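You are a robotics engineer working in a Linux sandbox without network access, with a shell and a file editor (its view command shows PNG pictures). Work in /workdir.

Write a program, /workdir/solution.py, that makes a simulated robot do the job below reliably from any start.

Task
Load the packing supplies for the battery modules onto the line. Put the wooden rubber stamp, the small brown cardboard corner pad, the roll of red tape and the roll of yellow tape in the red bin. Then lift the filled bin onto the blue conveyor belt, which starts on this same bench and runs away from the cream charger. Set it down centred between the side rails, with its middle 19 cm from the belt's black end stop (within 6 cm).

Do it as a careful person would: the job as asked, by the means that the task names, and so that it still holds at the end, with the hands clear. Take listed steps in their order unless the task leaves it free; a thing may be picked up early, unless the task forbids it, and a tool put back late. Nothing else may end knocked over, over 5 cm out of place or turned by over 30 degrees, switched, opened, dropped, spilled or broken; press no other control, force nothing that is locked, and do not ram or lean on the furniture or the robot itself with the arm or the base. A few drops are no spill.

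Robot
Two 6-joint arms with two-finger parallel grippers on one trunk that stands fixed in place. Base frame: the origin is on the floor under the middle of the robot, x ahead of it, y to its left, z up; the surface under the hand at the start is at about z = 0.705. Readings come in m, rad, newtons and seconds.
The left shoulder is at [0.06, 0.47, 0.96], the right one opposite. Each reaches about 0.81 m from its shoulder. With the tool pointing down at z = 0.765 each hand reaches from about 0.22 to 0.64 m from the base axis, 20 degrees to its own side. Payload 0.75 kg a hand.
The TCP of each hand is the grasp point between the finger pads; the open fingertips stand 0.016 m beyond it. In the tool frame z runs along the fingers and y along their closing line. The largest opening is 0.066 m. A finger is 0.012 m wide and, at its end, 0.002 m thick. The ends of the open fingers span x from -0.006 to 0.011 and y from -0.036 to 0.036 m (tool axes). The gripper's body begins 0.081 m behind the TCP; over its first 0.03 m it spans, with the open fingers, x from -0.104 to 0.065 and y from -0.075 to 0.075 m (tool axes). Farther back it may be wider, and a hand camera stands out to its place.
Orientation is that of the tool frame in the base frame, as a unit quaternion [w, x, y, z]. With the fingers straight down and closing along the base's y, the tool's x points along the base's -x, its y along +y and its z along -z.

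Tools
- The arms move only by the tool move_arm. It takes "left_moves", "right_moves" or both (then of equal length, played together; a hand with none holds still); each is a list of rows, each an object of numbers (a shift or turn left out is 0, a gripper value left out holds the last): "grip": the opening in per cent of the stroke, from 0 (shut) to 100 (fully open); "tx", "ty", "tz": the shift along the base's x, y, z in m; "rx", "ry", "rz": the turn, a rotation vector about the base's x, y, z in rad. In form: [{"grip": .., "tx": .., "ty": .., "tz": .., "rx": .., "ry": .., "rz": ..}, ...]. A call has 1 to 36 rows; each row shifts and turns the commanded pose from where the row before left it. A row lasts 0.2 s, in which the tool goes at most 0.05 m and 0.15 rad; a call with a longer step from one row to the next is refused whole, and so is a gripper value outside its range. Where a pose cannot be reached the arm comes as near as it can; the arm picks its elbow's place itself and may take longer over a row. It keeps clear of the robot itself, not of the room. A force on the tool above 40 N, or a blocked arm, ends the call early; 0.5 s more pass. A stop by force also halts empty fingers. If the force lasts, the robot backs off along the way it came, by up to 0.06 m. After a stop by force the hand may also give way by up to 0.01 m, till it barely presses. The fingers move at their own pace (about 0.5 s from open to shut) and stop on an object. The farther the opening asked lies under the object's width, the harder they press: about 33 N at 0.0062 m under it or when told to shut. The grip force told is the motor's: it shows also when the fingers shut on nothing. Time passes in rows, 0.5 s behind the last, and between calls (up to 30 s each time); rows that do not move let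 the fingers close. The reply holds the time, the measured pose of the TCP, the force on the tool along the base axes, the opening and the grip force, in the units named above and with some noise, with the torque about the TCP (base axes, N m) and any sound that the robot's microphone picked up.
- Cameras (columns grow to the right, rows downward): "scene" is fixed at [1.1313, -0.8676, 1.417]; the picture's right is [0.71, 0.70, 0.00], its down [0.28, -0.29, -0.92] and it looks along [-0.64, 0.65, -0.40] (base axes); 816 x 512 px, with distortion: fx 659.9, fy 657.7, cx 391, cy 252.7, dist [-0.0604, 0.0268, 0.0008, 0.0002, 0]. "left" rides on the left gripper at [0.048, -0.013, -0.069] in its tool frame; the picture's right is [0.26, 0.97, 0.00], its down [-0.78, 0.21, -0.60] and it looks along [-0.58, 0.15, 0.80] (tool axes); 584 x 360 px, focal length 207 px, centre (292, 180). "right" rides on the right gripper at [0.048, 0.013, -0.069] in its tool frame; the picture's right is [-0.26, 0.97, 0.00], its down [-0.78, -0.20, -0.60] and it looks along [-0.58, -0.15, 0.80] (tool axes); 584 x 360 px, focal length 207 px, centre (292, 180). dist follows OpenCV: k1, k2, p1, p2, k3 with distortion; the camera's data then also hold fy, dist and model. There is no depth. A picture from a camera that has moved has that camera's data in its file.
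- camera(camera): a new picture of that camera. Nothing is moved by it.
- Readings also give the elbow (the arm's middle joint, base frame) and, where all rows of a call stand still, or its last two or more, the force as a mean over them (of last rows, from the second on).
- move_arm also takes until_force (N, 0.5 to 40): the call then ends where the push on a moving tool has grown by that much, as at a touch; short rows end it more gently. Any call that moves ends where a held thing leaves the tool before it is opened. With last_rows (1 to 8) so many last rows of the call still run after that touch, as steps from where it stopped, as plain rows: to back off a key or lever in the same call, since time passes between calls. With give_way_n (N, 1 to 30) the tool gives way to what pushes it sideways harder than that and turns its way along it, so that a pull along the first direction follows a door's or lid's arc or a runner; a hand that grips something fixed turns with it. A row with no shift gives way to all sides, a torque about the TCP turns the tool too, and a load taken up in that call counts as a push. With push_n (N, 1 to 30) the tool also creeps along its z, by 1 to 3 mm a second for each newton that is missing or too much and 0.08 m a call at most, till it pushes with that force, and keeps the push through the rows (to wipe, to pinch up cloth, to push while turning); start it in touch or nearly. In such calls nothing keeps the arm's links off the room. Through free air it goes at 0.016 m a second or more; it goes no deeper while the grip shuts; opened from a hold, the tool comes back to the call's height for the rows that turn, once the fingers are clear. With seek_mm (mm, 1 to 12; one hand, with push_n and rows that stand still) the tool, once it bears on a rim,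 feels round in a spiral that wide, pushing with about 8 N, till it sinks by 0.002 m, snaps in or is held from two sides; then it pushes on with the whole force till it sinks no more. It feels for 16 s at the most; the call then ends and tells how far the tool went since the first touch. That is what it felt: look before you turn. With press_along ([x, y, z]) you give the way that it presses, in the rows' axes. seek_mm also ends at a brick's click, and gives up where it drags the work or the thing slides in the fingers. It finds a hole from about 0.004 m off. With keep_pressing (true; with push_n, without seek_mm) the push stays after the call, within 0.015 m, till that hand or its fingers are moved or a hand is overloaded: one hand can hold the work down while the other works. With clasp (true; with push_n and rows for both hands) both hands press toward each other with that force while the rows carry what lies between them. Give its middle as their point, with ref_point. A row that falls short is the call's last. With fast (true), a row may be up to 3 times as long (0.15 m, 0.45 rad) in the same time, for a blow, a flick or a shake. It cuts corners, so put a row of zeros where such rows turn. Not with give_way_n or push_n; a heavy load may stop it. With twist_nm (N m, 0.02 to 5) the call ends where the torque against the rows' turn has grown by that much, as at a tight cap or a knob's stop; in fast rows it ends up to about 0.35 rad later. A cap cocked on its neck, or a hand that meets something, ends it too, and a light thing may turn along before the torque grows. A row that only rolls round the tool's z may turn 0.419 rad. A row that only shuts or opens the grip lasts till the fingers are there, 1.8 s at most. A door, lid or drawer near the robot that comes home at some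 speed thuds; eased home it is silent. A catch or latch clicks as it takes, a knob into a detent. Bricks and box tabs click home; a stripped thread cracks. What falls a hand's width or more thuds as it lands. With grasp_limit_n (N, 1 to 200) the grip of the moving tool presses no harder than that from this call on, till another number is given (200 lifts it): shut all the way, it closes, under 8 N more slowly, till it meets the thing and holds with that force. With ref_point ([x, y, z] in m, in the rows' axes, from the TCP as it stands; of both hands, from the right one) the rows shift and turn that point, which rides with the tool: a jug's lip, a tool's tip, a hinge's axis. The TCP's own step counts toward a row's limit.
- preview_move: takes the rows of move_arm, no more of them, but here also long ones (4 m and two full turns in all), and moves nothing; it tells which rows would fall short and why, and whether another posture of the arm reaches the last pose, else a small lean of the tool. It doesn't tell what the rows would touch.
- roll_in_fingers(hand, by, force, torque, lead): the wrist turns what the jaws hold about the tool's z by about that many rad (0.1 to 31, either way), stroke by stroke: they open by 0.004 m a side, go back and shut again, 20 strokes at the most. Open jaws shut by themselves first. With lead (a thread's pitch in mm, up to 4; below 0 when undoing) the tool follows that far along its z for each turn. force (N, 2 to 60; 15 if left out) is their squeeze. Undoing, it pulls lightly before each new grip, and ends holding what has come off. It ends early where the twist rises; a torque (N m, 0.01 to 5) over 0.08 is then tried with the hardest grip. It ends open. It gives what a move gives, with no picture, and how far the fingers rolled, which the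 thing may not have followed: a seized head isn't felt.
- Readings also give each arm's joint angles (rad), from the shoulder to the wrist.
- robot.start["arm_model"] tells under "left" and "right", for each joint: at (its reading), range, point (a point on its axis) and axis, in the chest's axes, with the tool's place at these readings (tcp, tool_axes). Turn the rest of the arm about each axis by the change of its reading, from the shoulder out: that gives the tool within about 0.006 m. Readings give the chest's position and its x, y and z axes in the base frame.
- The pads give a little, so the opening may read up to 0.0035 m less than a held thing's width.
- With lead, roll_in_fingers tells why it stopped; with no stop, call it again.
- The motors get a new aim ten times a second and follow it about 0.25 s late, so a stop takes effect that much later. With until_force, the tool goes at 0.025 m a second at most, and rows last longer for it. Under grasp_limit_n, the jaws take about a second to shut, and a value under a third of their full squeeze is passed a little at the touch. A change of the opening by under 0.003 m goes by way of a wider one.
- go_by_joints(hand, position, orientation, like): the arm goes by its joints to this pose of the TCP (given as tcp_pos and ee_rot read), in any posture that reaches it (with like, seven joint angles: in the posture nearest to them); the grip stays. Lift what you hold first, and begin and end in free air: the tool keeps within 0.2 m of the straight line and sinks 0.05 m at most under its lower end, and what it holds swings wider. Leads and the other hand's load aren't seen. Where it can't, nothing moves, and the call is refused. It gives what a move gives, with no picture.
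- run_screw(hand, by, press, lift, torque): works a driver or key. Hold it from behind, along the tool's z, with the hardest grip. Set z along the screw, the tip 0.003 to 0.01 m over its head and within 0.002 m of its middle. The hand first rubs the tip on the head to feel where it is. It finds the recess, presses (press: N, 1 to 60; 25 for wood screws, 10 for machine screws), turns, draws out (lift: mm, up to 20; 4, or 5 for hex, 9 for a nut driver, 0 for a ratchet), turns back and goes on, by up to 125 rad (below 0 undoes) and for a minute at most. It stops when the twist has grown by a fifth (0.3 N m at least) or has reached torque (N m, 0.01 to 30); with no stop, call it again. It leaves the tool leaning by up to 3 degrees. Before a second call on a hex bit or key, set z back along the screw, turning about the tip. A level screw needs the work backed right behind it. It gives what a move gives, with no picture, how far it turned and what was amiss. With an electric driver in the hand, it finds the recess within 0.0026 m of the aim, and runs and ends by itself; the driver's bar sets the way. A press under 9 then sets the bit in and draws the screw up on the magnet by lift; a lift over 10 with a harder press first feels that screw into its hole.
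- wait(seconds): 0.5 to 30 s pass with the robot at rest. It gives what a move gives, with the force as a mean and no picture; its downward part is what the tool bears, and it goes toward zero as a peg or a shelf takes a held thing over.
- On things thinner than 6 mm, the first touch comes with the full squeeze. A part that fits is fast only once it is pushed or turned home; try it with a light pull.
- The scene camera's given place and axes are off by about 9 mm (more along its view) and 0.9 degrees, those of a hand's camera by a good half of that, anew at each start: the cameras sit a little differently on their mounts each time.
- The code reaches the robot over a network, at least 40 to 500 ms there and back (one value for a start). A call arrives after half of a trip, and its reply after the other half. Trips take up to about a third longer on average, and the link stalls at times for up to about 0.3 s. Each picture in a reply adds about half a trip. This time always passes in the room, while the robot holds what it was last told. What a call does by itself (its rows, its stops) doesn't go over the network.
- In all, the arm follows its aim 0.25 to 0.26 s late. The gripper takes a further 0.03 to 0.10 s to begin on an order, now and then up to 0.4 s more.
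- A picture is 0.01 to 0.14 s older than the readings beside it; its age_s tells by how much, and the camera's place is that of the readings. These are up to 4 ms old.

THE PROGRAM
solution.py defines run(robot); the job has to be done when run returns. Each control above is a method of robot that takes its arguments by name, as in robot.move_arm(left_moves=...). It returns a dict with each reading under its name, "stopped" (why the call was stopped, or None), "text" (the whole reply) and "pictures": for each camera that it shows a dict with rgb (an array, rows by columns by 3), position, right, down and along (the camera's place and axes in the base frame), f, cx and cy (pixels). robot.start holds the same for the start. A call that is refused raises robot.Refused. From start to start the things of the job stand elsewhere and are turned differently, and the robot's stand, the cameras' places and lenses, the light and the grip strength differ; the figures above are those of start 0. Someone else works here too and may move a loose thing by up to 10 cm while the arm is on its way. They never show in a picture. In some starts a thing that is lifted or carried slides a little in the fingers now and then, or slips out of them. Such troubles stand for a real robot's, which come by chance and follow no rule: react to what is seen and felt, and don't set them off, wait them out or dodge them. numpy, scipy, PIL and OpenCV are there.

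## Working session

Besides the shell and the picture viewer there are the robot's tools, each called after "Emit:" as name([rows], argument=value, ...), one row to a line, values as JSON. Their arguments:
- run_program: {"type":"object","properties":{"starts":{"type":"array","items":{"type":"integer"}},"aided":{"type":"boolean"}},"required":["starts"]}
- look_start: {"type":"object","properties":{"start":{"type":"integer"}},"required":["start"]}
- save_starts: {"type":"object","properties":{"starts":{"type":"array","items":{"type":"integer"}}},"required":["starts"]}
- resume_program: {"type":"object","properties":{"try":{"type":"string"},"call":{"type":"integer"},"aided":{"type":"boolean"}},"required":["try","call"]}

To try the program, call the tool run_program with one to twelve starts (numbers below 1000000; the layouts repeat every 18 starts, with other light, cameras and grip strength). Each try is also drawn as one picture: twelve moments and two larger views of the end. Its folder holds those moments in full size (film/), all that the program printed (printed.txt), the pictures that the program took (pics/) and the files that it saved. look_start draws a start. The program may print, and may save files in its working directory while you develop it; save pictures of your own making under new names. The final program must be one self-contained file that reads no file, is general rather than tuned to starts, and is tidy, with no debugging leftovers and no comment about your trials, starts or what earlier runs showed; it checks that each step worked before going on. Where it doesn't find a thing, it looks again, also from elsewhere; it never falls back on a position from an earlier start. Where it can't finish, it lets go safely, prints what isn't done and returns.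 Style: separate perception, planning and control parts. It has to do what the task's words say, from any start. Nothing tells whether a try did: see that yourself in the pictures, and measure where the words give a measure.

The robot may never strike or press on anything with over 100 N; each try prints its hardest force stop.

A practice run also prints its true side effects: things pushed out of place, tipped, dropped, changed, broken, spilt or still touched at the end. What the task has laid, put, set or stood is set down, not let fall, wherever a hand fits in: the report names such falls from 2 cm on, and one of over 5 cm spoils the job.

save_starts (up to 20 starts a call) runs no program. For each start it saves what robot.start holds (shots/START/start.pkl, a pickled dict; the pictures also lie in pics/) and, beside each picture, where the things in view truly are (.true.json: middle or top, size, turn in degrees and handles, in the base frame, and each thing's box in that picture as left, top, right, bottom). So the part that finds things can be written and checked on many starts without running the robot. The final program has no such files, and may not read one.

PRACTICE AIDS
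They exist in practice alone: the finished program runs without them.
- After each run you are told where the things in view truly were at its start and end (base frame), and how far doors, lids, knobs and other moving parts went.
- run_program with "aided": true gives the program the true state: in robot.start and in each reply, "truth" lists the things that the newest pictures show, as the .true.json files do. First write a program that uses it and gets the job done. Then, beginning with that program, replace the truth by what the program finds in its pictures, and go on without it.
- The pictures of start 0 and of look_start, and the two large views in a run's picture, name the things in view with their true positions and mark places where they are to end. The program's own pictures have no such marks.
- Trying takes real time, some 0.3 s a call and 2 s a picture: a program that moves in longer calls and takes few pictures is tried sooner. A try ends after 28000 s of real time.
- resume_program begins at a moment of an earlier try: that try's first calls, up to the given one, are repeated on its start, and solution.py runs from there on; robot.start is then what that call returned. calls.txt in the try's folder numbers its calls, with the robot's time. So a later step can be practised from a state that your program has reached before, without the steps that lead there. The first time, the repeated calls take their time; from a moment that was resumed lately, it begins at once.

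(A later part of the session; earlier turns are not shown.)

Emit:
run_program(starts=[43,44,45,46,47,48,49,50,52,69], aided=false)

```text
start 43: the program ran to its end; ended at 747 s after 256 calls; force stops 0; side effects: none; picture: runs/018_start43/film.png
truly, at the start (base frame, m): rubber stamp middle [0.33, -0.128, 0.81], turned 15.0 degrees; reject bin top [0.413, 0.076, 0.775], turned -118.0 degrees; insulating tape middle [0.431, -0.13, 0.78], turned 90.0 degrees; insulating tape middle [0.308, -0.343, 0.714], turned 40.0 degrees; cardboard corner pad middle [0.423, -0.218, 0.714], turned -169.0 degrees; reject bin middle [0.413, 0.076, 0.831], turned -118.0 degrees; conveyor loading spot top [0.515, 0.47, 0.76], turned 90.0 degrees; small wooden pallet middle [0.491, 0.04, 0.738], turned 90.0 degrees
truly, at the end (base frame, m): rubber stamp middle [0.558, 0.377, 0.803], turned 63.0 degrees; reject bin top [0.52, 0.465, 0.764], turned 0.0 degrees; insulating tape middle [0.551, 0.453, 0.773], turned -165.0 degrees; insulating tape middle [0.497, 0.391, 0.773], turned -94.0 degrees; cardboard corner pad middle [0.534, 0.52, 0.773], turned 30.0 degrees; reject bin middle [0.52, 0.465, 0.82], turned 0.0 degrees; conveyor loading spot top [0.515, 0.47, 0.76], turned 90.0 degrees; charger switch middle [0.575, -0.34, 0.769], turned to -45.0 degrees (shut -45.0, open 45.0)
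truly, parts that move: charger switch turns from -45 (shut) to 45 (open) degrees: -45 at the start, -45 to -45 on the way, -45 at the end; sprung contact pin slides from 0 (shut) to 3 (open) mm: -0 at the start, -0 to -0 on the way, -0 at the end
Setback: the corner pad has moved.
Setback: the hand did not get into line with the corner pad.
calls 257 real 1578 s cpu 241

start 44: the program ran to its end; ended at 632 s after 231 calls; force stops 0; side effects: none; picture: runs/018_start44/film.png
truly, at the start (base frame, m): rubber stamp middle [0.358, -0.081, 0.81], turned -140.0 degrees; reject bin top [0.467, 0.116, 0.775], turned -96.0 degrees; insulating tape middle [0.466, -0.08, 0.78], turned 90.0 degrees; insulating tape middle [0.311, -0.249, 0.714], turned 150.0 degrees; cardboard corner pad middle [0.601, -0.162, 0.714], turned -15.0 degrees; reject bin middle [0.467, 0.116, 0.831], turned -96.0 degrees; conveyor loading spot top [0.565, 0.52, 0.76], turned 90.0 degrees; small wooden pallet middle [0.526, 0.09, 0.738], turned 90.0 degrees
truly, at the end (base frame, m): rubber stamp middle [0.603, 0.433, 0.803], turned -106.0 degrees; reject bin top [0.568, 0.515, 0.764], turned 0.0 degrees; insulating tape middle [0.583, 0.505, 0.773], turned 137.0 degrees; insulating tape middle [0.535, 0.442, 0.773], turned 68.0 degrees; cardboard corner pad middle [0.569, 0.579, 0.773], turned -150.0 degrees; reject bin middle [0.568, 0.515, 0.82], turned 0.0 degrees
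truly, parts that move: charger switch turns from -45 (shut) to 45 (open) degrees: -45 at the start, -45 to -45 on the way, -45 at the end; sprung contact pin slides from 0 (shut) to 3 (open) mm: -0 at the start, -0 to -0 on the way, -0 at the end
calls 232 real 1448 s cpu 187

start 45: the program ran to its end; ended at 583 s after 244 calls; force stops 0; side effects: none; picture: runs/018_start45/film.png
truly, at the start (base frame, m): rubber stamp middle [0.34, -0.115, 0.81], turned 90.0 degrees; reject bin top [0.4, 0.08, 0.775], turned -180.0 degrees; insulating tape middle [0.43, -0.13, 0.78], turned 90.0 degrees; insulating tape middle [0.34, -0.22, 0.714], turned 90.0 degrees; cardboard corner pad middle [0.45, -0.23, 0.714], turned -180.0 degrees; reject bin middle [0.4, 0.08, 0.831], turned -180.0 degrees; conveyor loading spot top [0.565, 0.47, 0.76], turned 90.0 degrees; small wooden pallet middle [0.49, 0.04, 0.738], turned 90.0 degrees
truly, at the end (base frame, m): rubber stamp middle [0.605, 0.372, 0.803], turned 118.0 degrees; insulating tape middle [0.619, 0.456, 0.773], turned 136.0 degrees; insulating tape middle [0.534, 0.388, 0.773], turned -24.0 degrees; cardboard corner pad middle [0.56, 0.509, 0.773], turned 134.0 degrees; reject bin middle [0.57, 0.458, 0.82], turned 0.0 degrees; sprung contact pin middle [0.515, -0.37, 0.754], slid to -0.0 (shut 0.0, open 0.003)
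truly, parts that move: charger switch turns from -45 (shut) to 45 (open) degrees: -45 at the start, -45 to -45 on the way, -45 at the end; sprung contact pin slides from 0 (shut) to 3 (open) mm: -0 at the start, -0 to -0 on the way, -0 at the end
calls 245 real 1415 s cpu 185

start 46: the program ran to its end; ended at 609 s after 235 calls; force stops 0; side effects: none; picture: runs/018_start46/film.png
truly, at the start (base frame, m): rubber stamp middle [0.371, -0.123, 0.81], turned -119.0 degrees; reject bin top [0.438, 0.067, 0.775], turned 108.0 degrees; insulating tape middle [0.461, -0.13, 0.78], turned 90.0 degrees; insulating tape middle [0.347, -0.263, 0.714], turned -27.0 degrees; cardboard corner pad middle [0.542, -0.228, 0.714], turned 17.0 degrees; reject bin middle [0.438, 0.067, 0.831], turned 108.0 degrees; conveyor loading spot top [0.565, 0.47, 0.76], turned 90.0 degrees; small wooden pallet middle [0.521, 0.04, 0.738], turned 90.0 degrees
truly, at the end (base frame, m): rubber stamp middle [0.606, 0.402, 0.803], turned -90.0 degrees; reject bin top [0.569, 0.463, 0.764], turned -180.0 degrees; insulating tape middle [0.545, 0.41, 0.792], turned -30.0 degrees; insulating tape middle [0.542, 0.405, 0.773], turned -108.0 degrees; cardboard corner pad middle [0.582, 0.525, 0.773], turned -150.0 degrees; reject bin middle [0.569, 0.463, 0.82], turned -180.0 degrees; sprung contact pin middle [0.515, -0.37, 0.754], slid to -0.0 (shut 0.0, open 0.003)
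truly, parts that move: charger switch turns from -45 (shut) to 45 (open) degrees: -45 at the start, -45 to -45 on the way, -45 at the end; sprung contact pin slides from 0 (shut) to 3 (open) mm: -0 at the start, -0 to -0 on the way, -0 at the end
Setback: the red bin is not where it was.
calls 236 real 1357 s cpu 191

start 47: the program ran to its end; ended at 700 s after 288 calls; force stops 0; side effects: none; picture: runs/018_start47/film.png
truly, at the start (base frame, m): rubber stamp middle [0.416, -0.132, 0.81], turned 23.0 degrees; reject bin top [0.577, 0.053, 0.775], turned -66.0 degrees; insulating tape middle [0.516, -0.13, 0.78], turned 90.0 degrees; insulating tape middle [0.309, -0.185, 0.714], turned 49.0 degrees; cardboard corner pad middle [0.564, -0.204, 0.714], turned 7.0 degrees; reject bin middle [0.577, 0.053, 0.831], turned -66.0 degrees; conveyor loading spot top [0.465, 0.47, 0.76], turned 90.0 degrees
truly, at the end (base frame, m): rubber stamp middle [0.514, 0.38, 0.803], turned 77.0 degrees; reject bin top [0.474, 0.459, 0.764], turned 0.0 degrees; insulating tape middle [0.51, 0.463, 0.773], turned 154.0 degrees; insulating tape middle [0.44, 0.386, 0.773], turned -87.0 degrees; cardboard corner pad middle [0.485, 0.519, 0.773], turned -150.0 degrees; reject bin middle [0.474, 0.459, 0.82], turned 0.0 degrees; conveyor loading spot top [0.465, 0.47, 0.76], turned 90.0 degrees; charger switch middle [0.525, -0.34, 0.769], turned to -45.0 degrees (shut -45.0, open 45.0); rag middle [0.68, 0.39, 0.708], its own corners [[0.743, 0.327, 0.706], [0.744, 0.332, 0.708], [0.74, 0.332, 0.709], [0.737, 0.328, 0.711]], 27% lying open
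truly, parts that move: charger switch turns from -45 (shut) to 45 (open) degrees: -45 at the start, -45 to -45 on the way, -45 at the end; kitchen scale tare button slides from 0 (shut) to 2 (open) mm: -0 at the start, -0 to -0 on the way, -0 at the end; sprung contact pin slides from 0 (shut) to 3 (open) mm: -0 at the start, -0 to -0 on the way, -0 at the end
Setback: the red bin is not where it was.
Setback: the hand did not get down to the corner pad.
calls 289 real 1489 s cpu 222

start 48: the program ran to its end; ended at 701 s after 318 calls; force stops 0; side effects: none; picture: runs/018_start48/film.png
truly, at the start (base frame, m): rubber stamp middle [0.388, -0.113, 0.81], turned 31.0 degrees; reject bin top [0.493, 0.121, 0.775], turned -73.0 degrees; insulating tape middle [0.471, -0.13, 0.78], turned 90.0 degrees; insulating tape middle [0.286, -0.237, 0.714], turned -47.0 degrees; cardboard corner pad middle [0.555, -0.229, 0.714], turned -16.0 degrees; reject bin middle [0.493, 0.121, 0.831], turned -73.0 degrees; conveyor loading spot top [0.515, 0.47, 0.76], turned 90.0 degrees; small wooden pallet middle [0.531, 0.04, 0.738], turned 90.0 degrees
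truly, at the end (base frame, m): rubber stamp middle [0.554, 0.382, 0.803], turned 60.0 degrees; reject bin top [0.518, 0.467, 0.764], turned 0.0 degrees; insulating tape middle [0.554, 0.464, 0.773], turned 127.0 degrees; insulating tape middle [0.495, 0.395, 0.773], turned -175.0 degrees; cardboard corner pad middle [0.517, 0.528, 0.773], turned -150.0 degrees; reject bin middle [0.518, 0.467, 0.82], turned 0.0 degrees; conveyor loading spot top [0.515, 0.47, 0.76], turned 90.0 degrees
truly, parts that move: charger switch turns from -45 (shut) to 45 (open) degrees: -45 at the start, -45 to -45 on the way, -45 at the end; sprung contact pin slides from 0 (shut) to 3 (open) mm: -0 at the start, -0 to -0 on the way, -0 at the end
Setback: the red bin is not where it was.
Setback: the left arm was stopped in row 8 (left hand): the held thing left the tool; the commanded pose is now the measured one.
calls 319 real 1647 s cpu 228

start 49: the program ran to its end; ended at 568 s after 233 calls; force stops 0; side effects: none; picture: runs/018_start49/film.png
truly, at the start (base frame, m): rubber stamp middle [0.404, -0.083, 0.81], turned 81.0 degrees; reject bin top [0.519, 0.152, 0.775], turned -54.0 degrees; insulating tape middle [0.516, -0.08, 0.78], turned 90.0 degrees; insulating tape middle [0.402, -0.22, 0.714], turned 94.0 degrees; cardboard corner pad middle [0.559, -0.171, 0.714], turned 98.0 degrees; reject bin middle [0.519, 0.152, 0.831], turned -54.0 degrees; conveyor loading spot top [0.615, 0.52, 0.76], turned 90.0 degrees; small wooden pallet middle [0.576, 0.09, 0.738], turned 90.0 degrees
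truly, at the end (base frame, m): rubber stamp middle [0.654, 0.424, 0.803], turned 118.0 degrees; insulating tape middle [0.631, 0.502, 0.773], turned 138.0 degrees; insulating tape middle [0.586, 0.44, 0.773], turned 43.0 degrees; cardboard corner pad middle [0.621, 0.57, 0.773], turned -150.0 degrees; reject bin middle [0.621, 0.511, 0.82], turned 0.0 degrees
truly, parts that move: charger switch turns from -45 (shut) to 45 (open) degrees: -45 at the start, -45 to -45 on the way, -45 at the end; sprung contact pin slides from 0 (shut) to 3 (open) mm: -0 at the start, -0 to -0 on the way, -0 at the end
calls 234 real 1265 s cpu 154

start 50: the program ran to its end; ended at 609 s after 232 calls; force stops 0; side effects: none; picture: runs/018_start50/film.png
truly, at the start (base frame, m): rubber stamp middle [0.307, -0.13, 0.81], turned -169.0 degrees; reject bin top [0.399, 0.042, 0.775], turned -85.0 degrees; insulating tape middle [0.389, -0.13, 0.78], turned 90.0 degrees; insulating tape middle [0.268, -0.339, 0.714], turned -50.0 degrees; cardboard corner pad middle [0.417, -0.233, 0.714], turned -161.0 degrees; reject bin middle [0.399, 0.042, 0.831], turned -85.0 degrees; conveyor loading spot top [0.465, 0.47, 0.76], turned 90.0 degrees; small wooden pallet middle [0.449, 0.04, 0.738], turned 90.0 degrees
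truly, at the end (base frame, m): rubber stamp middle [0.51, 0.38, 0.803], turned -118.0 degrees; reject bin top [0.47, 0.465, 0.764], turned 0.0 degrees; insulating tape middle [0.511, 0.451, 0.773], turned 88.0 degrees; insulating tape middle [0.443, 0.395, 0.773], turned -126.0 degrees; cardboard corner pad middle [0.458, 0.514, 0.773], turned 134.0 degrees; reject bin middle [0.47, 0.465, 0.82], turned 0.0 degrees; conveyor loading spot top [0.465, 0.47, 0.76], turned 90.0 degrees; charger switch middle [0.525, -0.34, 0.769], turned to -45.0 degrees (shut -45.0, open 45.0)
truly, parts that move: charger switch turns from -45 (shut) to 45 (open) degrees: -45 at the start, -45 to -45 on the way, -45 at the end; sprung contact pin slides from 0 (shut) to 3 (open) mm: -0 at the start, -0 to -0 on the way, -0 at the end; kitchen scale tare button slides from 0 (shut) to 2 (open) mm: -0 at the start, -0 to -0 on the way, -0 at the end
Setback: the rubber stamp is not where it was.
calls 233 real 1367 s cpu 217

start 52: the program ran to its end; ended at 618 s after 249 calls; force stops 0; side effects: none; picture: runs/018_start52/film.png
truly, at the start (base frame, m): rubber stamp middle [0.41, -0.136, 0.81], turned 26.0 degrees; reject bin top [0.473, 0.11, 0.775], turned -156.0 degrees; insulating tape middle [0.499, -0.13, 0.78], turned 90.0 degrees; insulating tape middle [0.437, -0.315, 0.714], turned 72.0 degrees; cardboard corner pad middle [0.428, -0.218, 0.714], turned -173.0 degrees; reject bin middle [0.473, 0.11, 0.831], turned -156.0 degrees; conveyor loading spot top [0.665, 0.47, 0.76], turned 90.0 degrees
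truly, at the end (base frame, m): rubber stamp middle [0.688, 0.365, 0.803], turned 60.0 degrees; insulating tape middle [0.702, 0.437, 0.773], turned 177.0 degrees; cardboard corner pad middle [0.677, 0.508, 0.773], turned 30.0 degrees; reject bin middle [0.665, 0.452, 0.82], turned 1.0 degrees; conveyor loading spot top [0.665, 0.47, 0.76], turned 90.0 degrees
truly, parts that move: charger switch turns from -45 (shut) to 45 (open) degrees: -45 at the start, -45 to -45 on the way, -45 at the end
calls 250 real 1431 s cpu 164

start 69: the program ran to its end; ended at 131 s after 30 calls; force stops 0; side effects: reject bin was dragged, not carried; picture: runs/018_start69/film.png
truly, at the start (base frame, m): rubber stamp middle [0.512, -0.131, 0.81], turned -135.0 degrees; reject bin top [0.588, 0.029, 0.775], turned 92.0 degrees; insulating tape middle [0.606, -0.13, 0.78], turned 90.0 degrees; insulating tape middle [0.401, -0.296, 0.714], turned -129.0 degrees; cardboard corner pad middle [0.676, -0.223, 0.714], turned -27.0 degrees; reject bin middle [0.588, 0.029, 0.831], turned 92.0 degrees; conveyor loading spot top [0.615, 0.47, 0.76], turned 90.0 degrees
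truly, at the end (base frame, m): rubber stamp middle [0.512, -0.131, 0.81], turned -135.0 degrees; reject bin top [0.659, 0.048, 0.775], turned 90.0 degrees; insulating tape middle [0.606, -0.13, 0.78], turned 90.0 degrees; insulating tape middle [0.401, -0.296, 0.714], turned -129.0 degrees; cardboard corner pad middle [0.676, -0.223, 0.714], turned -27.0 degrees; reject bin middle [0.659, 0.048, 0.831], turned 90.0 degrees; conveyor loading spot top [0.615, 0.47, 0.76], turned 90.0 degrees
truly, parts that move: charger switch turns from -45 (shut) to 45 (open) degrees: -45 at the start, -45 to -45 on the way, -45 at the end
Setback: the red bin has moved.
Setback: the red bin has moved.
Setback: no hand can get at the red bin.
Setback: no hand can get at the red bin.
Setback: no hand can get at the red bin.
Setback: no hand can get at the red bin.
Setback: no hand can get at the red bin.
Setback: no hand can get at the red bin.
Setback: no hand can get at the red bin.
Setback: no hand can get at the red bin.
Setback: no hand can get at the red bin.
Setback: no hand can get at the red bin.
Setback: no hand can get at the red bin.
Setback: no hand can get at the red bin.
Setback: no hand can get at the red bin.
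Setback: no hand can get at the red bin.
Setback: no hand can get at the red bin.
Setback: no hand can get at the red bin.
Setback: no hand can get at the red bin.
Setback: no hand can get at the red bin.
Setback: no hand can get at the red bin.
Not finished, as too many steps did not work: the rubber stamp is not in the bin, the corner pad is not in the bin, the red tape is not in the bin, the yellow tape is not in the bin, the filled bin is not in its place on the conveyor.
calls 31 real 447 s cpu 78
```

```bash
cd /workdir; cat runs/018_start69/trace.txt | cut -c1-220 | head -70; cat runs/018_start69/calls.txt | cut -c1-160 | tail -20
```

```text
   [1] travel left (0.36,0.16,1.05,-20,0,0) err (2.0,1.2,6.8) (-1.3,0.1,-0.1) F (15,-16,8)
   [3] travel left (0.5,0.38,1.03,-90,0,0) err (0.0,1.4,4.4) (-0.3,-0.3,-0.3) F (17,-4,7)
   [5] travel left (0.38,0.44,1.03,7.95e-16,0,0) err (-0.5,-1.2,-5.1) (-0.4,0.2,0.2) F (7,-2,7)
   [7] travel right (0.33,-0.2,1.03,6.36e-15,0,0) err (2.2,-1.7,6.4) (0.6,-0.9,0.1) F (2,3,7)
   [9] travel right (0.42,-0.2,1,90,0,0) err (-0.9,-0.0,0.4) (0.1,0.1,-0.2) F (2,2,7)
   [11] travel right (0.42,-0.36,0.98,90,0,0) err (0.4,-0.2,-0.9) (-0.1,-0.1,0.5) F (2,1,6)
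   [13] travel right (0.34,-0.42,0.98,-1.59e-15,0,0) err (2.2,0.8,-1.3) (0.2,0.2,-0.4) F (14,3,1)
   [15] travel right (0.23,-0.51,1,-60,0,0) err (-0.1,-1.1,1.3) (-0.4,0.2,-0.0) F (10,-1,2)
   [16] look scene : bin pal con cha sta pad red yel
   [16] look left : bin pal con cha sta? red
   [16] look left : bin pal con sta? red
   [16] look left : bin pal con cha sta? red
   [16] look left : bin con sta?
   [16] look right : bin pal cha sta pad red yel
   [16] look right : bin pal cha sta pad red yel
   [16] look right : bin pal con sta pad yel
   [16] look right : bin cha sta red yel
   [16] look right : cha pad red
   [16] look scene : bin pal con cha sta pad red yel
   [16] look left : bin pal con cha sta? red
   [16] look left : bin pal con sta? red
   [16] look left : bin pal con cha sta? red
   [16] look left : bin con sta?
   [16] look right : bin pal cha sta pad red yel
   [16] look right : bin pal cha sta pad red yel
   [16] look right : bin pal con sta pad yel
   [16] look right : bin cha sta red yel
   [16] look right : cha pad red
   [16] look scene : bin pal con cha sta pad red yel
  plan_bin_grip 2s ('left', '6.8')
   [17] travel left (0.564,0.104,0.982,1.04,-8.65,-25.8) err (-0.2,-0.1,1.7) (0.2,-0.2,0.3) F (-23,19,-8)
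   [18] grip left 0.050 -> 0.0499 0 N
   [19] look left red bin: bin pal con
  plan_bin_grip 9s ('left', '7.2')
   [22] approach left (0.567,0.102,0.927,1.49,-5.01,-21) err (2.3,0.8,0.5) (-1.1,-1.9,0.3) F (-3,2,-7)
   [23] look left red bin: bin pal con
PRINT Setback: the red bin has moved.
  plan_bin_grip 3s ('left', '5.8')
   [24] travel left (0.57,0.12,0.982,-0.598,-7.25,-24.3) err (-2.5,-3.0,4.3) (-0.6,-0.5,-0.0) F (12,-10,-2)
   [25] grip left 0.050 -> 0.0499 0 N
   [26] look left red bin: bin pal con pad
  plan_bin_grip 2s ('left', '5.8')
   [28] approach left (0.571,0.12,0.927,-0.377,-5.01,-21) err (0.4,0.7,-2.1) (0.4,0.2,-0.2) F (10,-7,-6)
   [29] look left red bin: bin pal con
PRINT Setback: the red bin has moved.
  plan_bin_grip 6s ('left', 'inf')
PRINT Setback: no hand can get at the red bin.
  plan_bin_grip 7s ('left', 'inf')
PRINT Setback: no hand can get at the red bin.
  plan_bin_grip 5s ('left', 'inf')
PRINT Setback: no hand can get at the red bin.
  plan_bin_grip 7s ('left', 'inf')
PRINT Setback: no hand can get at the red bin.
  plan_bin_grip 7s ('left', 'inf')
PRINT Setback: no hand can get at the red bin.
  plan_bin_grip 5s ('left', 'inf')
PRINT Setback: no hand can get at the red bin.
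  plan_bin_grip 5s ('left', 'inf')
PRINT Setback: no hand can get at the red bin.
  plan_bin_grip 5s ('left', 'inf')
PRINT Setback: no hand can get at the red bin.
  plan_bin_grip 5s ('left', 'inf')
PRINT Setback: no hand can get at the red bin.
  plan_bin_grip 4s ('left', 'inf')
PRINT Setback: no hand can get at the red bin.
  plan_bin_grip 5s ('left', 'inf')
PRINT Setback: no hand can get at the red bin.
  plan_bin_grip 5s ('left', 'inf')
PRINT Setback: no hand can get at the red bin.
  plan_bin_grip 4s ('left', 'inf')
11 26.1 s move_arm
12 26.4 s camera
13 31.9 s move_arm
14 32.2 s camera
15 36.5 s move_arm
16 36.9 s camera
17 72.5 s move_arm
18 73.8 s move_arm
19 74.1 s camera
20 79.5 s move_arm
21 80.5 s move_arm
22 81.6 s move_arm
23 82.0 s camera
24 86.6 s move_arm
25 87.6 s move_arm
26 88.1 s camera
27 93.5 s move_arm
28 94.5 s move_arm
29 95.0 s camera
30 131.2 s move_arm
```

View /workdir/runs/018_start69/film.png

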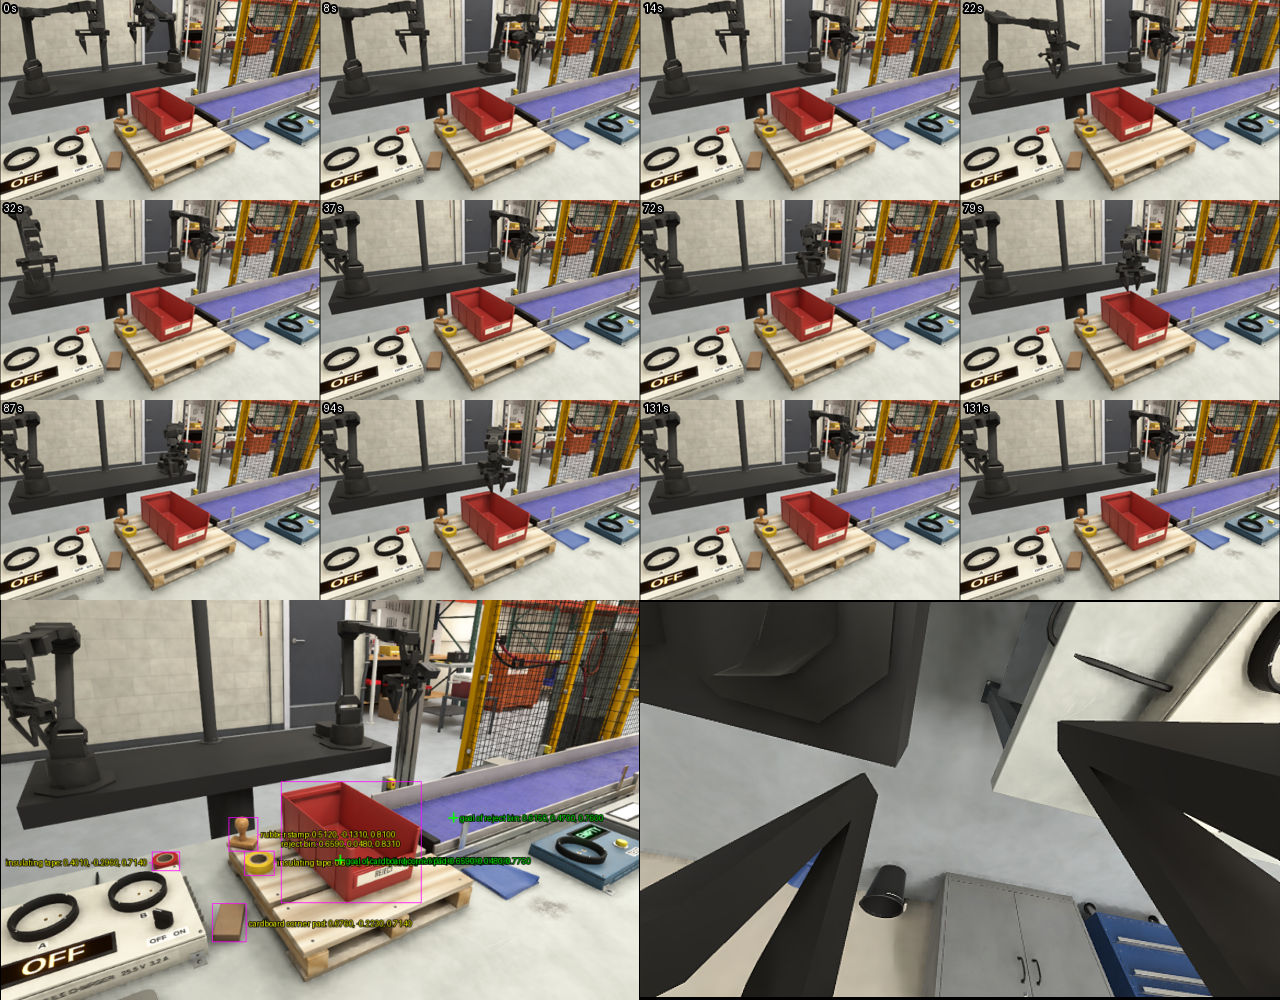

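```bash
cd /workdir/dev/parts; cat d_planning.py
```

```text
# ======================================================================================
# Planning
# ======================================================================================

YAW_COUNT = 24
YAWS = np.arange(YAW_COUNT) * 2 * np.pi / YAW_COUNT
HANDOVER_COST, SLIDE_COST = 3.0, 3.0
# The fingers may graze a fixture to get at a thing, but the hand must not bear on the bin as it sets a thing down.
WANTED_GAP, SETTING_GAP, GRAZING_GAP = 0.014, 0.002, -0.0025
TRAVEL_GAP, HIGHEST_CROSSING = 0.025, 1.1
SIGHT_ASIDE = 0.032

# How far ahead of the robot the bin is best filled: both hands reach into it there.
LOADING_X = 0.49
# Where each supply goes best in the bin, along the base's x and y from its middle.
PACKING = {"rubber stamp": (-0.105, -0.045), "corner pad": (0.055, 0.0),
           "red tape": (-0.075, 0.04), "yellow tape": (-0.02, -0.03)}

Plan = namedtuple("Plan", "hand grip cost shift", defaults=(None,))
Plan.__doc__ = "The hand for a thing, the tool's pose in the thing's frame, the cost, and any slide of the thing."


def tool_pose(settings):
    """Tool poses from x, y, z, yaw, sideways lean, and tilt about the closing line."""
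    settings = np.asarray(settings, float)
    turn = Rotation.from_euler("ZXY", settings[..., 3:].reshape(-1, 3)).as_rotvec()
    return pose(settings[..., :3], turn.reshape(settings[..., 3:].shape)) @ FINGERS_DOWN


def posture(hand, tools):
    """The wrist's distance from the shoulder, its bend, the forearm's roll and the tool's spin."""
    pointing, closing = tools[..., :3, 2], tools[..., :3, 1]
    reach = origin(tools) - WRIST_LENGTH * pointing - hand.chain.shoulder
    distance, sideways = norm(reach, axis=-1), unit(np.cross(Z, reach))
    stretch = np.minimum(distance / ARM_LENGTH, 1)[..., None]
    forearm = unit(reach) * stretch + np.cross(sideways, unit(reach)) * np.sqrt(1 - stretch ** 2)
    hinge = unit(np.cross(forearm, pointing))
    bend, roll = np.arccos(np.clip([dot(forearm, pointing), dot(hinge, sideways)], -1, 1))
    return distance, bend, roll, np.arctan2(dot(np.cross(closing, hinge), pointing), dot(hinge, closing))


def settings_of(hand, tool):
    """The inverse of tool_pose, with the yaw counted the way that the wrist can turn."""
    yaw, lean, tilt = Rotation.from_matrix((tool @ FINGERS_DOWN)[:3, :3]).as_euler("ZXY")
    reach = origin(tool) - hand.chain.shoulder
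    rough_yaw = np.arctan2(reach[1], reach[0]) + posture(hand, tool)[3]
    return np.r_[origin(tool), rough_yaw + wrap(yaw - rough_yaw), lean, tilt]


def excess(value, start, scale):
    """A cost that begins at start, is 1 a scale farther, and has no end beyond one scale and a half."""
    over = np.maximum((value - start) / scale, 0)
    return np.where(over > 1.5, np.inf, over ** 2)


def strain(hand, tools, with_spin=True):
    """How near the arm is to its limits."""
    distance, bend, roll, spin = posture(hand, tools)
    cost = (excess(distance, 0.545, 0.02) + excess(bend, 27 * DEG, -10 * DEG) + excess(bend, 105 * DEG, 10 * DEG)
            + excess(roll, 60 * DEG, 25 * DEG))
    return cost + excess(abs(spin), 140 * DEG, 15 * DEG) + 0.05 * spin ** 2 if with_spin else cost


def within_reach(hand, tools):
    """The poses, tilted about the TCP by the least that lets the arm reach them."""
    tilts = np.array(sorted(steps(40 * DEG, DEG), key=abs))
    position = origin(tools)[:, None]
    tilted = turned_about(position, unit(np.cross(Z, position - hand.chain.shoulder)) * tilts[:, None]) @ tools[:, None]
    return tilted[np.arange(len(tools)), np.isfinite(strain(hand, tilted, with_spin=False)).argmax(1)]


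def detour(hand, tools):
    """A small cost that settles near ties in favour of the pose that the hand is at."""
    turn = norm(tools[..., :3, :3] - hand.tool[:3, :3], axis=(-2, -1))
    return np.minimum(0.5, turn + 10 * norm((origin(tools) - origin(hand.tool))[..., :2], axis=-1))


def crowding(gap, wanted=WANTED_GAP, least=GRAZING_GAP):
    return np.where(gap < least, np.inf, 4 * excess(gap, wanted, (GRAZING_GAP - wanted) / 1.5))


class Room:
    """The free distance from any point to what stands about. Each piece counts from its top down to the bench."""
    LOW, FAR, CELL, CAP = np.array([0.1, -0.72, BENCH_Z]), (0.95, 0.82), 0.003, 0.04

    def __init__(self, world, *leave_out):
        pieces = [ROBOT_BASE] + [piece for thing in world.placed(*leave_out) for piece in thing.pieces()]
        ceiling = np.vstack(pieces)[:, 2].max() + self.CAP + self.CELL
        axes = [np.arange(low, high, self.CELL) for low, high in zip(self.LOW, (*self.FAR, ceiling))]
        self.field = np.empty([len(axis) for axis in axes], np.float16)
        self.field[:] = np.minimum(axes[2] - BENCH_Z, self.CAP)
        for piece in pieces:
            low, high = (np.clip((bound - self.LOW) / self.CELL, 0, None).astype(int)
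                         for bound in (piece.min(0) - self.CAP, piece.max(0) + self.CAP + self.CELL))
            part = slice(low[0], high[0]), slice(low[1], high[1]), slice(0, high[2])
            xs, ys, zs = (axis[cut] for axis, cut in zip(axes, part))
            beside = footprint_distance(piece, np.stack(np.meshgrid(xs, ys, indexing="ij"), -1))[..., None]
            above = zs - piece[:, 2].max()
            distance = np.where(above > 0, np.hypot(np.maximum(beside, 0), above), beside)
            self.field[part] = np.minimum(self.field[part], distance)

    def clearance(self, frames, points, floor=-np.inf):
        """The least free distance of the points at each of the frames; a floor under them does not count."""
        floor = np.broadcast_to(floor, frames.shape[:-2]).reshape(-1, 1)
        flat, gaps = frames.reshape(-1, 4, 4), [np.empty(0)]
        for i in range(0, len(flat), 2000):
            moved = transform(flat[i:i + 2000], points)
            moved[..., 2] = np.maximum(moved[..., 2], floor[i:i + 2000] + WANTED_GAP)
            cells = ((moved - self.LOW) / self.CELL + 0.5).astype(int)
            index = np.ravel_multi_index(np.moveaxis(cells, -1, 0), self.field.shape, mode="clip")
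            gaps.append(self.field.ravel()[index].min(1))
        return np.concatenate(gaps).reshape(frames.shape[:-2])


def handling(hand, room, frames, grips, opening, least_gap=GRAZING_GAP):
    """The cost of having the open hand at each grip on a thing that stands at each of the frames."""
    skin, costs = gripper_shape(hand.sign, opening).skin, [np.empty((0, len(grips)))]
    flat = frames.reshape(-1, 4, 4)
    for i in range(0, len(flat), 200):
        tools = flat[i:i + 200, None] @ grips
        cost = strain(hand, tools)
        able = np.isfinite(cost)
        cost[able] += crowding(room.clearance(tools[able], skin, flat[i + able.nonzero()[0], 2, 3]), least=least_gap)
        costs.append(cost)
    return np.vstack(costs).reshape(frames.shape[:-2] + (len(grips),))


# ---- The supplies

def grips_on(shape):
    """The tool poses, in a supply's frame, at which it may be taken, and how awkward each is."""
    handle = shape.handle
    point, yaw, lean, tilt, shift = combinations(
        range(len(handle.points)), handle.yaws, steps(handle.max_lean, 8 * DEG), steps(40 * DEG, 10 * DEG),
        steps(handle.slack, 0.003)).T
    points = np.array(handle.points)[point.astype(int)]
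    lift = np.outer(0.35 * handle.opening * abs(np.sin(lean)), Z)
    to_tcp = pose(np.outer(shift, Y) - (PAD_MIDDLE_X, 0, FINGER_REACH - handle.depth))
    awkwardness = squares(tilt / (30 * DEG), lean / (9 * DEG), shift / 0.004, points[:, 0] / 0.025)
    return tool_pose(np.c_[points + lift, yaw, lean, tilt]) @ to_tcp, awkwardness


def slots_in_bin(world, item):
    """Places for the item in the bin's frame, on its floor or on a flat thing in it, and how unwelcome each is."""
    piles = [origin(inv(world.bin.frame) @ other.frame) + other.shape.height * Z
             for other in world.riding_on(world.bin)[1:] if other is not item and other.shape.is_flat]
    places = np.vstack([combinations(steps(0.06, 0.012), steps(0.12, 0.012), [BIN_FLOOR]), *piles])
    offsets = places @ world.bin.frame[:2, :3].T
    unwelcome = norm(offsets - PACKING[item.name], axis=1) / 0.03 + 6 * (places[:, 2] > 2 * BIN_FLOOR)
    for other in world.supplies:
        if other is not item and not world.is_in_bin(other):
            overlap = item.shape.radius + other.shape.radius - norm(offsets - PACKING[other.name], axis=1)
            unwelcome += np.maximum(overlap, 0) / 0.02
    return places, unwelcome


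def handover_spots(world):
    """Places on the pallet's boards, in its frame, that both hands may reach."""
    xs = np.add.outer(np.mean(PALLET_BOARDS, axis=1), steps(0.03, 0.015)).ravel()
    places = combinations(xs, steps(0.16, 0.02), [PALLET_HEIGHT])
    positions = transform(world.pallet.frame, places)
    usable = footprint_distance(np.vstack(world.bin.pieces()), positions) > 0.03
    for hand in world.hands.values():
        usable &= norm((positions - hand.chain.shoulder)[:, :2], axis=1) < 0.71
    return places[usable]


class Transfer:
    """The ways of bringing one supply into the bin: directly, or by a spot where the other hand takes it over."""

    def __init__(self, world, item):
        self.world, self.item, shape = world, item, item.shape
        slots, unwelcome = slots_in_bin(world, item)
        self.slots, self.spots = (level_pose(places[:, None], YAWS) for places in (slots, handover_spots(world)))
        self.grips, awkwardness = grips_on(shape)
        room = Room(world, item)
        setting = {hand: self._setting_costs(hand, room, self.grips) for hand in world.hands.values()}
        onward = np.full(self.spots.shape[:2], np.inf)
        for costs in setting.values():
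            finish = awkwardness + (costs[:len(slots)] + unwelcome[:, None, None]).min((0, 1))
            onward = np.minimum(onward, (costs[len(slots):] + finish).min(-1))
        onward = np.tile(onward.reshape(-1, shape.symmetry, YAW_COUNT // shape.symmetry).min(1), shape.symmetry)
        self.rest_costs = np.vstack([np.outer(unwelcome, np.ones(YAW_COUNT)), onward + HANDOVER_COST])
        self.grip_costs = {hand: awkwardness + (costs + self.rest_costs[..., None]).min((0, 1))
                           for hand, costs in setting.items()}

    def _rests(self):
        return np.vstack([self.world.bin.frame @ self.slots, self.world.pallet.frame @ self.spots])

    def _setting_costs(self, hand, room, grips):
        """The cost of setting the item down, by place, yaw and grip."""
        rests, shape = self._rests(), self.item.shape
        crowded = crowding(room.clearance(rests, shape.skin, rests[..., 2, 3]))
        costs, fits = np.repeat(crowded[..., None], len(grips), -1), np.isfinite(crowded)
        costs[fits] += handling(hand, room, rests[fits], grips, shape.handle.opening, SETTING_GAP)
        return costs

    def _taking_costs(self, hand, room, frames):
        """All grips on the item, and the cost of each with the item at each of the frames."""
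        shape = self.item.shape
        grips = (level_pose((0, 0, 0), YAWS[::YAW_COUNT // shape.symmetry])[:, None] @ self.grips).reshape(-1, 4, 4)
        afterwards = np.tile(self.grip_costs[hand], shape.symmetry)
        return grips, handling(hand, room, frames, grips, shape.handle.opening) + afterwards

    def pick(self):
        """The best hand and grip for the item as it stands now."""
        room, plans = Room(self.world, self.item), []
        for hand in self.grip_costs:
            grips, costs = self._taking_costs(hand, room, self.item.frame)
            costs += detour(hand, self.item.frame @ grips)
            plans.append(Plan(hand, grips[costs.argmin()], costs.min()))
        return min(plans, key=lambda plan: plan.cost)

    def slide(self):
        """The best way of sliding the item, under the shut fingertips, to where the fingers fit round it."""
        world, item, room = self.world, self.item, Room(self.world, self.item)
        shifts = combinations(steps(0.24, 0.02), steps(0.08, 0.01), [0])
        ways = pose(np.linspace(0, shifts, 17, axis=1)) @ item.frame
        gaps = room.clearance(ways, item.shape.skin, item.frame[2, 3])
        free = (gaps >= np.minimum(gaps[:, :1], 0.003)).all(1)
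        even = (abs(world.floor_at(origin(ways)[..., :2], item) - item.frame[2, 3]) < 0.008).all(1)
        on_bench = ways[:, -1, 0, 3] - item.shape.radius > world.charger.frame[0, 3] + BENCH_EDGE_X
        usable = free & even & on_bench & (norm(shifts, axis=1) > 0.015)
        shifts, ways = shifts[usable], ways[usable]
        gains = np.min([self._taking_costs(hand, room, ways[:, -1])[1].min(1) for hand in self.grip_costs], axis=0)
        settings = combinations([0], [0], [item.shape.height], YAWS, [0], steps(30 * DEG, 10 * DEG))
        presses, plans = tool_pose(settings) @ pose((-PAD_MIDDLE_X, 0, -FINGER_REACH)), [Plan(None, None, np.inf)]
        for best in np.argsort(gains + norm(shifts, axis=1) / 0.05)[:20]:
            for hand in self.grip_costs:
                costs = handling(hand, room, ways[best], presses, 0.0).max(0) + (settings[:, 5] / (20 * DEG)) ** 2
                costs += SLIDE_COST + gains[best] + norm(shifts[best]) / 0.05 + detour(hand, item.frame @ presses)
                plans.append(Plan(hand, presses[costs.argmin()], costs.min(), shifts[best]))
        return min(plans, key=lambda plan: plan.cost)

    def place(self, hand):
        """The best pose for setting down the item as the hand holds it now, and its cost."""
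        rests, grip = self._rests(), inv(hand.hold)
        costs = self._setting_costs(hand, Room(self.world, self.item), grip[None])[..., 0]
        costs = costs + self.rest_costs + detour(hand, rests @ grip)
        return rests.reshape(-1, 4, 4)[costs.argmin()], costs.min()


# ---- Ways through the air

def between(*stations, pace=0.02):
    """Rows of settings from station to station, at most a pace apart in place and four paces in angle."""
    legs = [np.linspace(a, b, 2 + int(max(norm(b[:3] - a[:3]), norm(b[3:] - a[3:]) / 4) / pace))[1:]
            for a, b in zip(stations, stations[1:])]
    return np.vstack(legs)


def straight_way(hand, goal, pace):
    return within_reach(hand, tool_pose(between(settings_of(hand, hand.tool), settings_of(hand, goal), pace=pace)))


def way_over(world, hand, goal):
    """Up, across and down to the goal. A load crosses at the least height that is clear for it and the hand."""
    room, skin = Room(world, *world.riding_on(hand.held)), gripper_shape(hand.sign, FULL_OPENING).skin
    if hand.held:
        skin = np.vstack([skin, transform(hand.hold, hand.held.shape.skin)])
    start, end = settings_of(hand, hand.tool), settings_of(hand, goal)
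    lowest = (min if hand.held else max)(start[2], end[2])
    for height in np.arange(min(lowest, HIGHEST_CROSSING), HIGHEST_CROSSING + 0.01, 0.01):
        first, last = (np.r_[station[:2], max(height, station[2]), station[3:]] for station in (start, end))
        crossing = within_reach(hand, tool_pose(between(first, first, last, pace=0.01)))
        if room.clearance(crossing, skin).min() > TRAVEL_GAP:
            break
    return within_reach(hand, tool_pose(between(start, first, last, end)))


def over_grip(hand, tool, height):
    """A pose over the grip to look from; lower for a hand so tilted that its camera would lose sight of the place."""
    return within_reach(hand, raised(tool, min(height, SIGHT_ASIDE / max(-tool[2, 0], 0.01)))[None])[0]


def viewpoints(world, thing):
    """Hands and tool poses to look for a thing from: over its last place first, then all over the bench."""
    places = combinations((0.36, 0.52), steps(0.42, 0.21), [1.0])
    if thing.frame is not None:
        last = np.r_[origin(thing.frame)[:2], 1.0]
        places = np.vstack([last, places[np.argsort(norm(places - last, axis=1))]])
    for turn in (0, np.pi / 2):
        for place in places:
            hand = min(world.hands.values(), key=lambda hand: norm(place - hand.chain.shoulder))
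            reach = place - hand.chain.shoulder
            position = hand.chain.shoulder + reach * np.clip(norm(reach), 0.33, 0.52) / norm(reach)
            yield hand, tool_pose([*position, np.arctan2(reach[1], reach[0]) + turn * hand.sign, 0, 0])


# ---- The bin

def bin_goals(world):
    """Where the bin is to stand next: on the pallet while it is filled, then on the belt. Either end may lead."""
    if world.bin_is_full:
        return world.conveyor.frame @ level_pose(BELT_HEIGHT * Z, np.array([0, np.pi]))
    toward_robot = np.clip(world.pallet.frame[0, 3] - LOADING_X, 0.075, 0.135)
    return world.pallet.frame @ level_pose((-toward_robot, 0.115, PALLET_HEIGHT), np.array([-np.pi, np.pi]) / 2)


def bin_is_at_goal(world):
    """Whether the bin stands at one of its goals; on the belt it has to be closer across than along."""
    slack = (0.015, 0.025) if world.bin_is_full else (0.025, 0.025)
    errors = [twist_between(goal, world.bin.frame) for goal in bin_goals(world)]
    return any((abs(error[3:5]) < slack).all() and norm(error[:3]) < 10 * DEG for error in errors)


def bin_grips():
    """Grips on the long walls. They lean outward, as the wall gives way under the load by that much."""
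    side, flip, offset, tilt = combinations((-1, 1), (-1, 1), steps(0.02, 0.02), steps(21 * DEG, 7 * DEG)).T
    position = np.c_[side * BIN_WALL_X, offset, np.full(len(side), BIN_HEIGHT - BIN_GRIP_DEPTH)]
    grips = tool_pose(np.c_[position, flip * np.pi / 2, side * flip * BIN_SAG, tilt])
    return grips, squares(tilt / (18 * DEG), offset / 0.02)


def plan_carry(world, hand, grips, grip_costs):
    """The best of the grips for bringing the bin to one of its goals, its level poses on the way, and the cost."""
    room = Room(world, *world.riding_on(world.bin))
    xy, highest_corner = origin(world.bin.frame)[:2], world.bin.pieces()[-1][:, 2].max() - BIN_FLOOR
    start, floor = np.r_[xy, highest_corner, heading(world.bin.frame)], world.floor_at(xy, world.bin)
    aside_x, aside_y, turned, lift = combinations(
        steps(0.12, 0.03), steps(0.16, 0.04), (0, 0.5, 0.8, 1), (0.025, 0.04, 0.07, 0.11)).T
    options = []
    for goal in bin_goals(world):
        end = np.r_[origin(goal), start[3] + wrap(heading(goal) - start[3])]
        stations = np.tile([start, (start + end) / 2, end], (len(lift), 1, 1))
        stations[:, 1] += np.c_[aside_x, aside_y, 0 * lift, (turned - 0.5) * (end[3] - start[3])]
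        stations[..., 2] = max(floor, end[2]) + lift[:, None]
        samples = np.vstack([np.linspace(stations[:, i], stations[:, i + 1], 12) for i in (0, 1)])
        crowded = crowding(room.clearance(level_pose(samples[..., :3], samples[..., 3]), BIN.skin), TRAVEL_GAP)
        length = norm(np.diff(stations * (1, 1, 1, 0.1), axis=1), axis=-1).sum(1)
        costs = (crowded.max(0) + crowded.mean(0) + lift / 0.025 + length / 0.1)[:, None] + grip_costs
        costs += handling(hand, room, goal, grips, BIN.handle.opening)
        for station in stations.swapaxes(0, 1):
            costs += strain(hand, level_pose(station[:, :3], station[:, 3])[:, None] @ grips) / 2
        ranking = np.argsort(costs, axis=None)[:min(400, np.isfinite(costs).sum())]
        for way, grip in zip(*np.unravel_index(ranking, costs.shape)):
            rows = between(start, *stations[way], end, pace=0.012)
            frames = level_pose(rows[:, :3], rows[:, 3])
            if np.isfinite(strain(hand, frames @ grips[grip])).all():
                options.append((grips[grip], frames, costs[way, grip]))
                break
    return min(options, key=lambda option: option[2], default=(None, None, np.inf))


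def plan_bin_grip(world):
    grips, awkwardness = bin_grips()
    room, plans = Room(world, world.bin), []
    for hand in world.hands.values():
        costs = awkwardness + handling(hand, room, world.bin.frame, grips, BIN.handle.opening)
        costs += detour(hand, world.bin.frame @ grips)
        able = np.isfinite(costs)
        grip, _, cost = plan_carry(world, hand, grips[able], costs[able])
        plans.append(Plan(hand, grip, cost))
    return min(plans, key=lambda plan: plan.cost)
```

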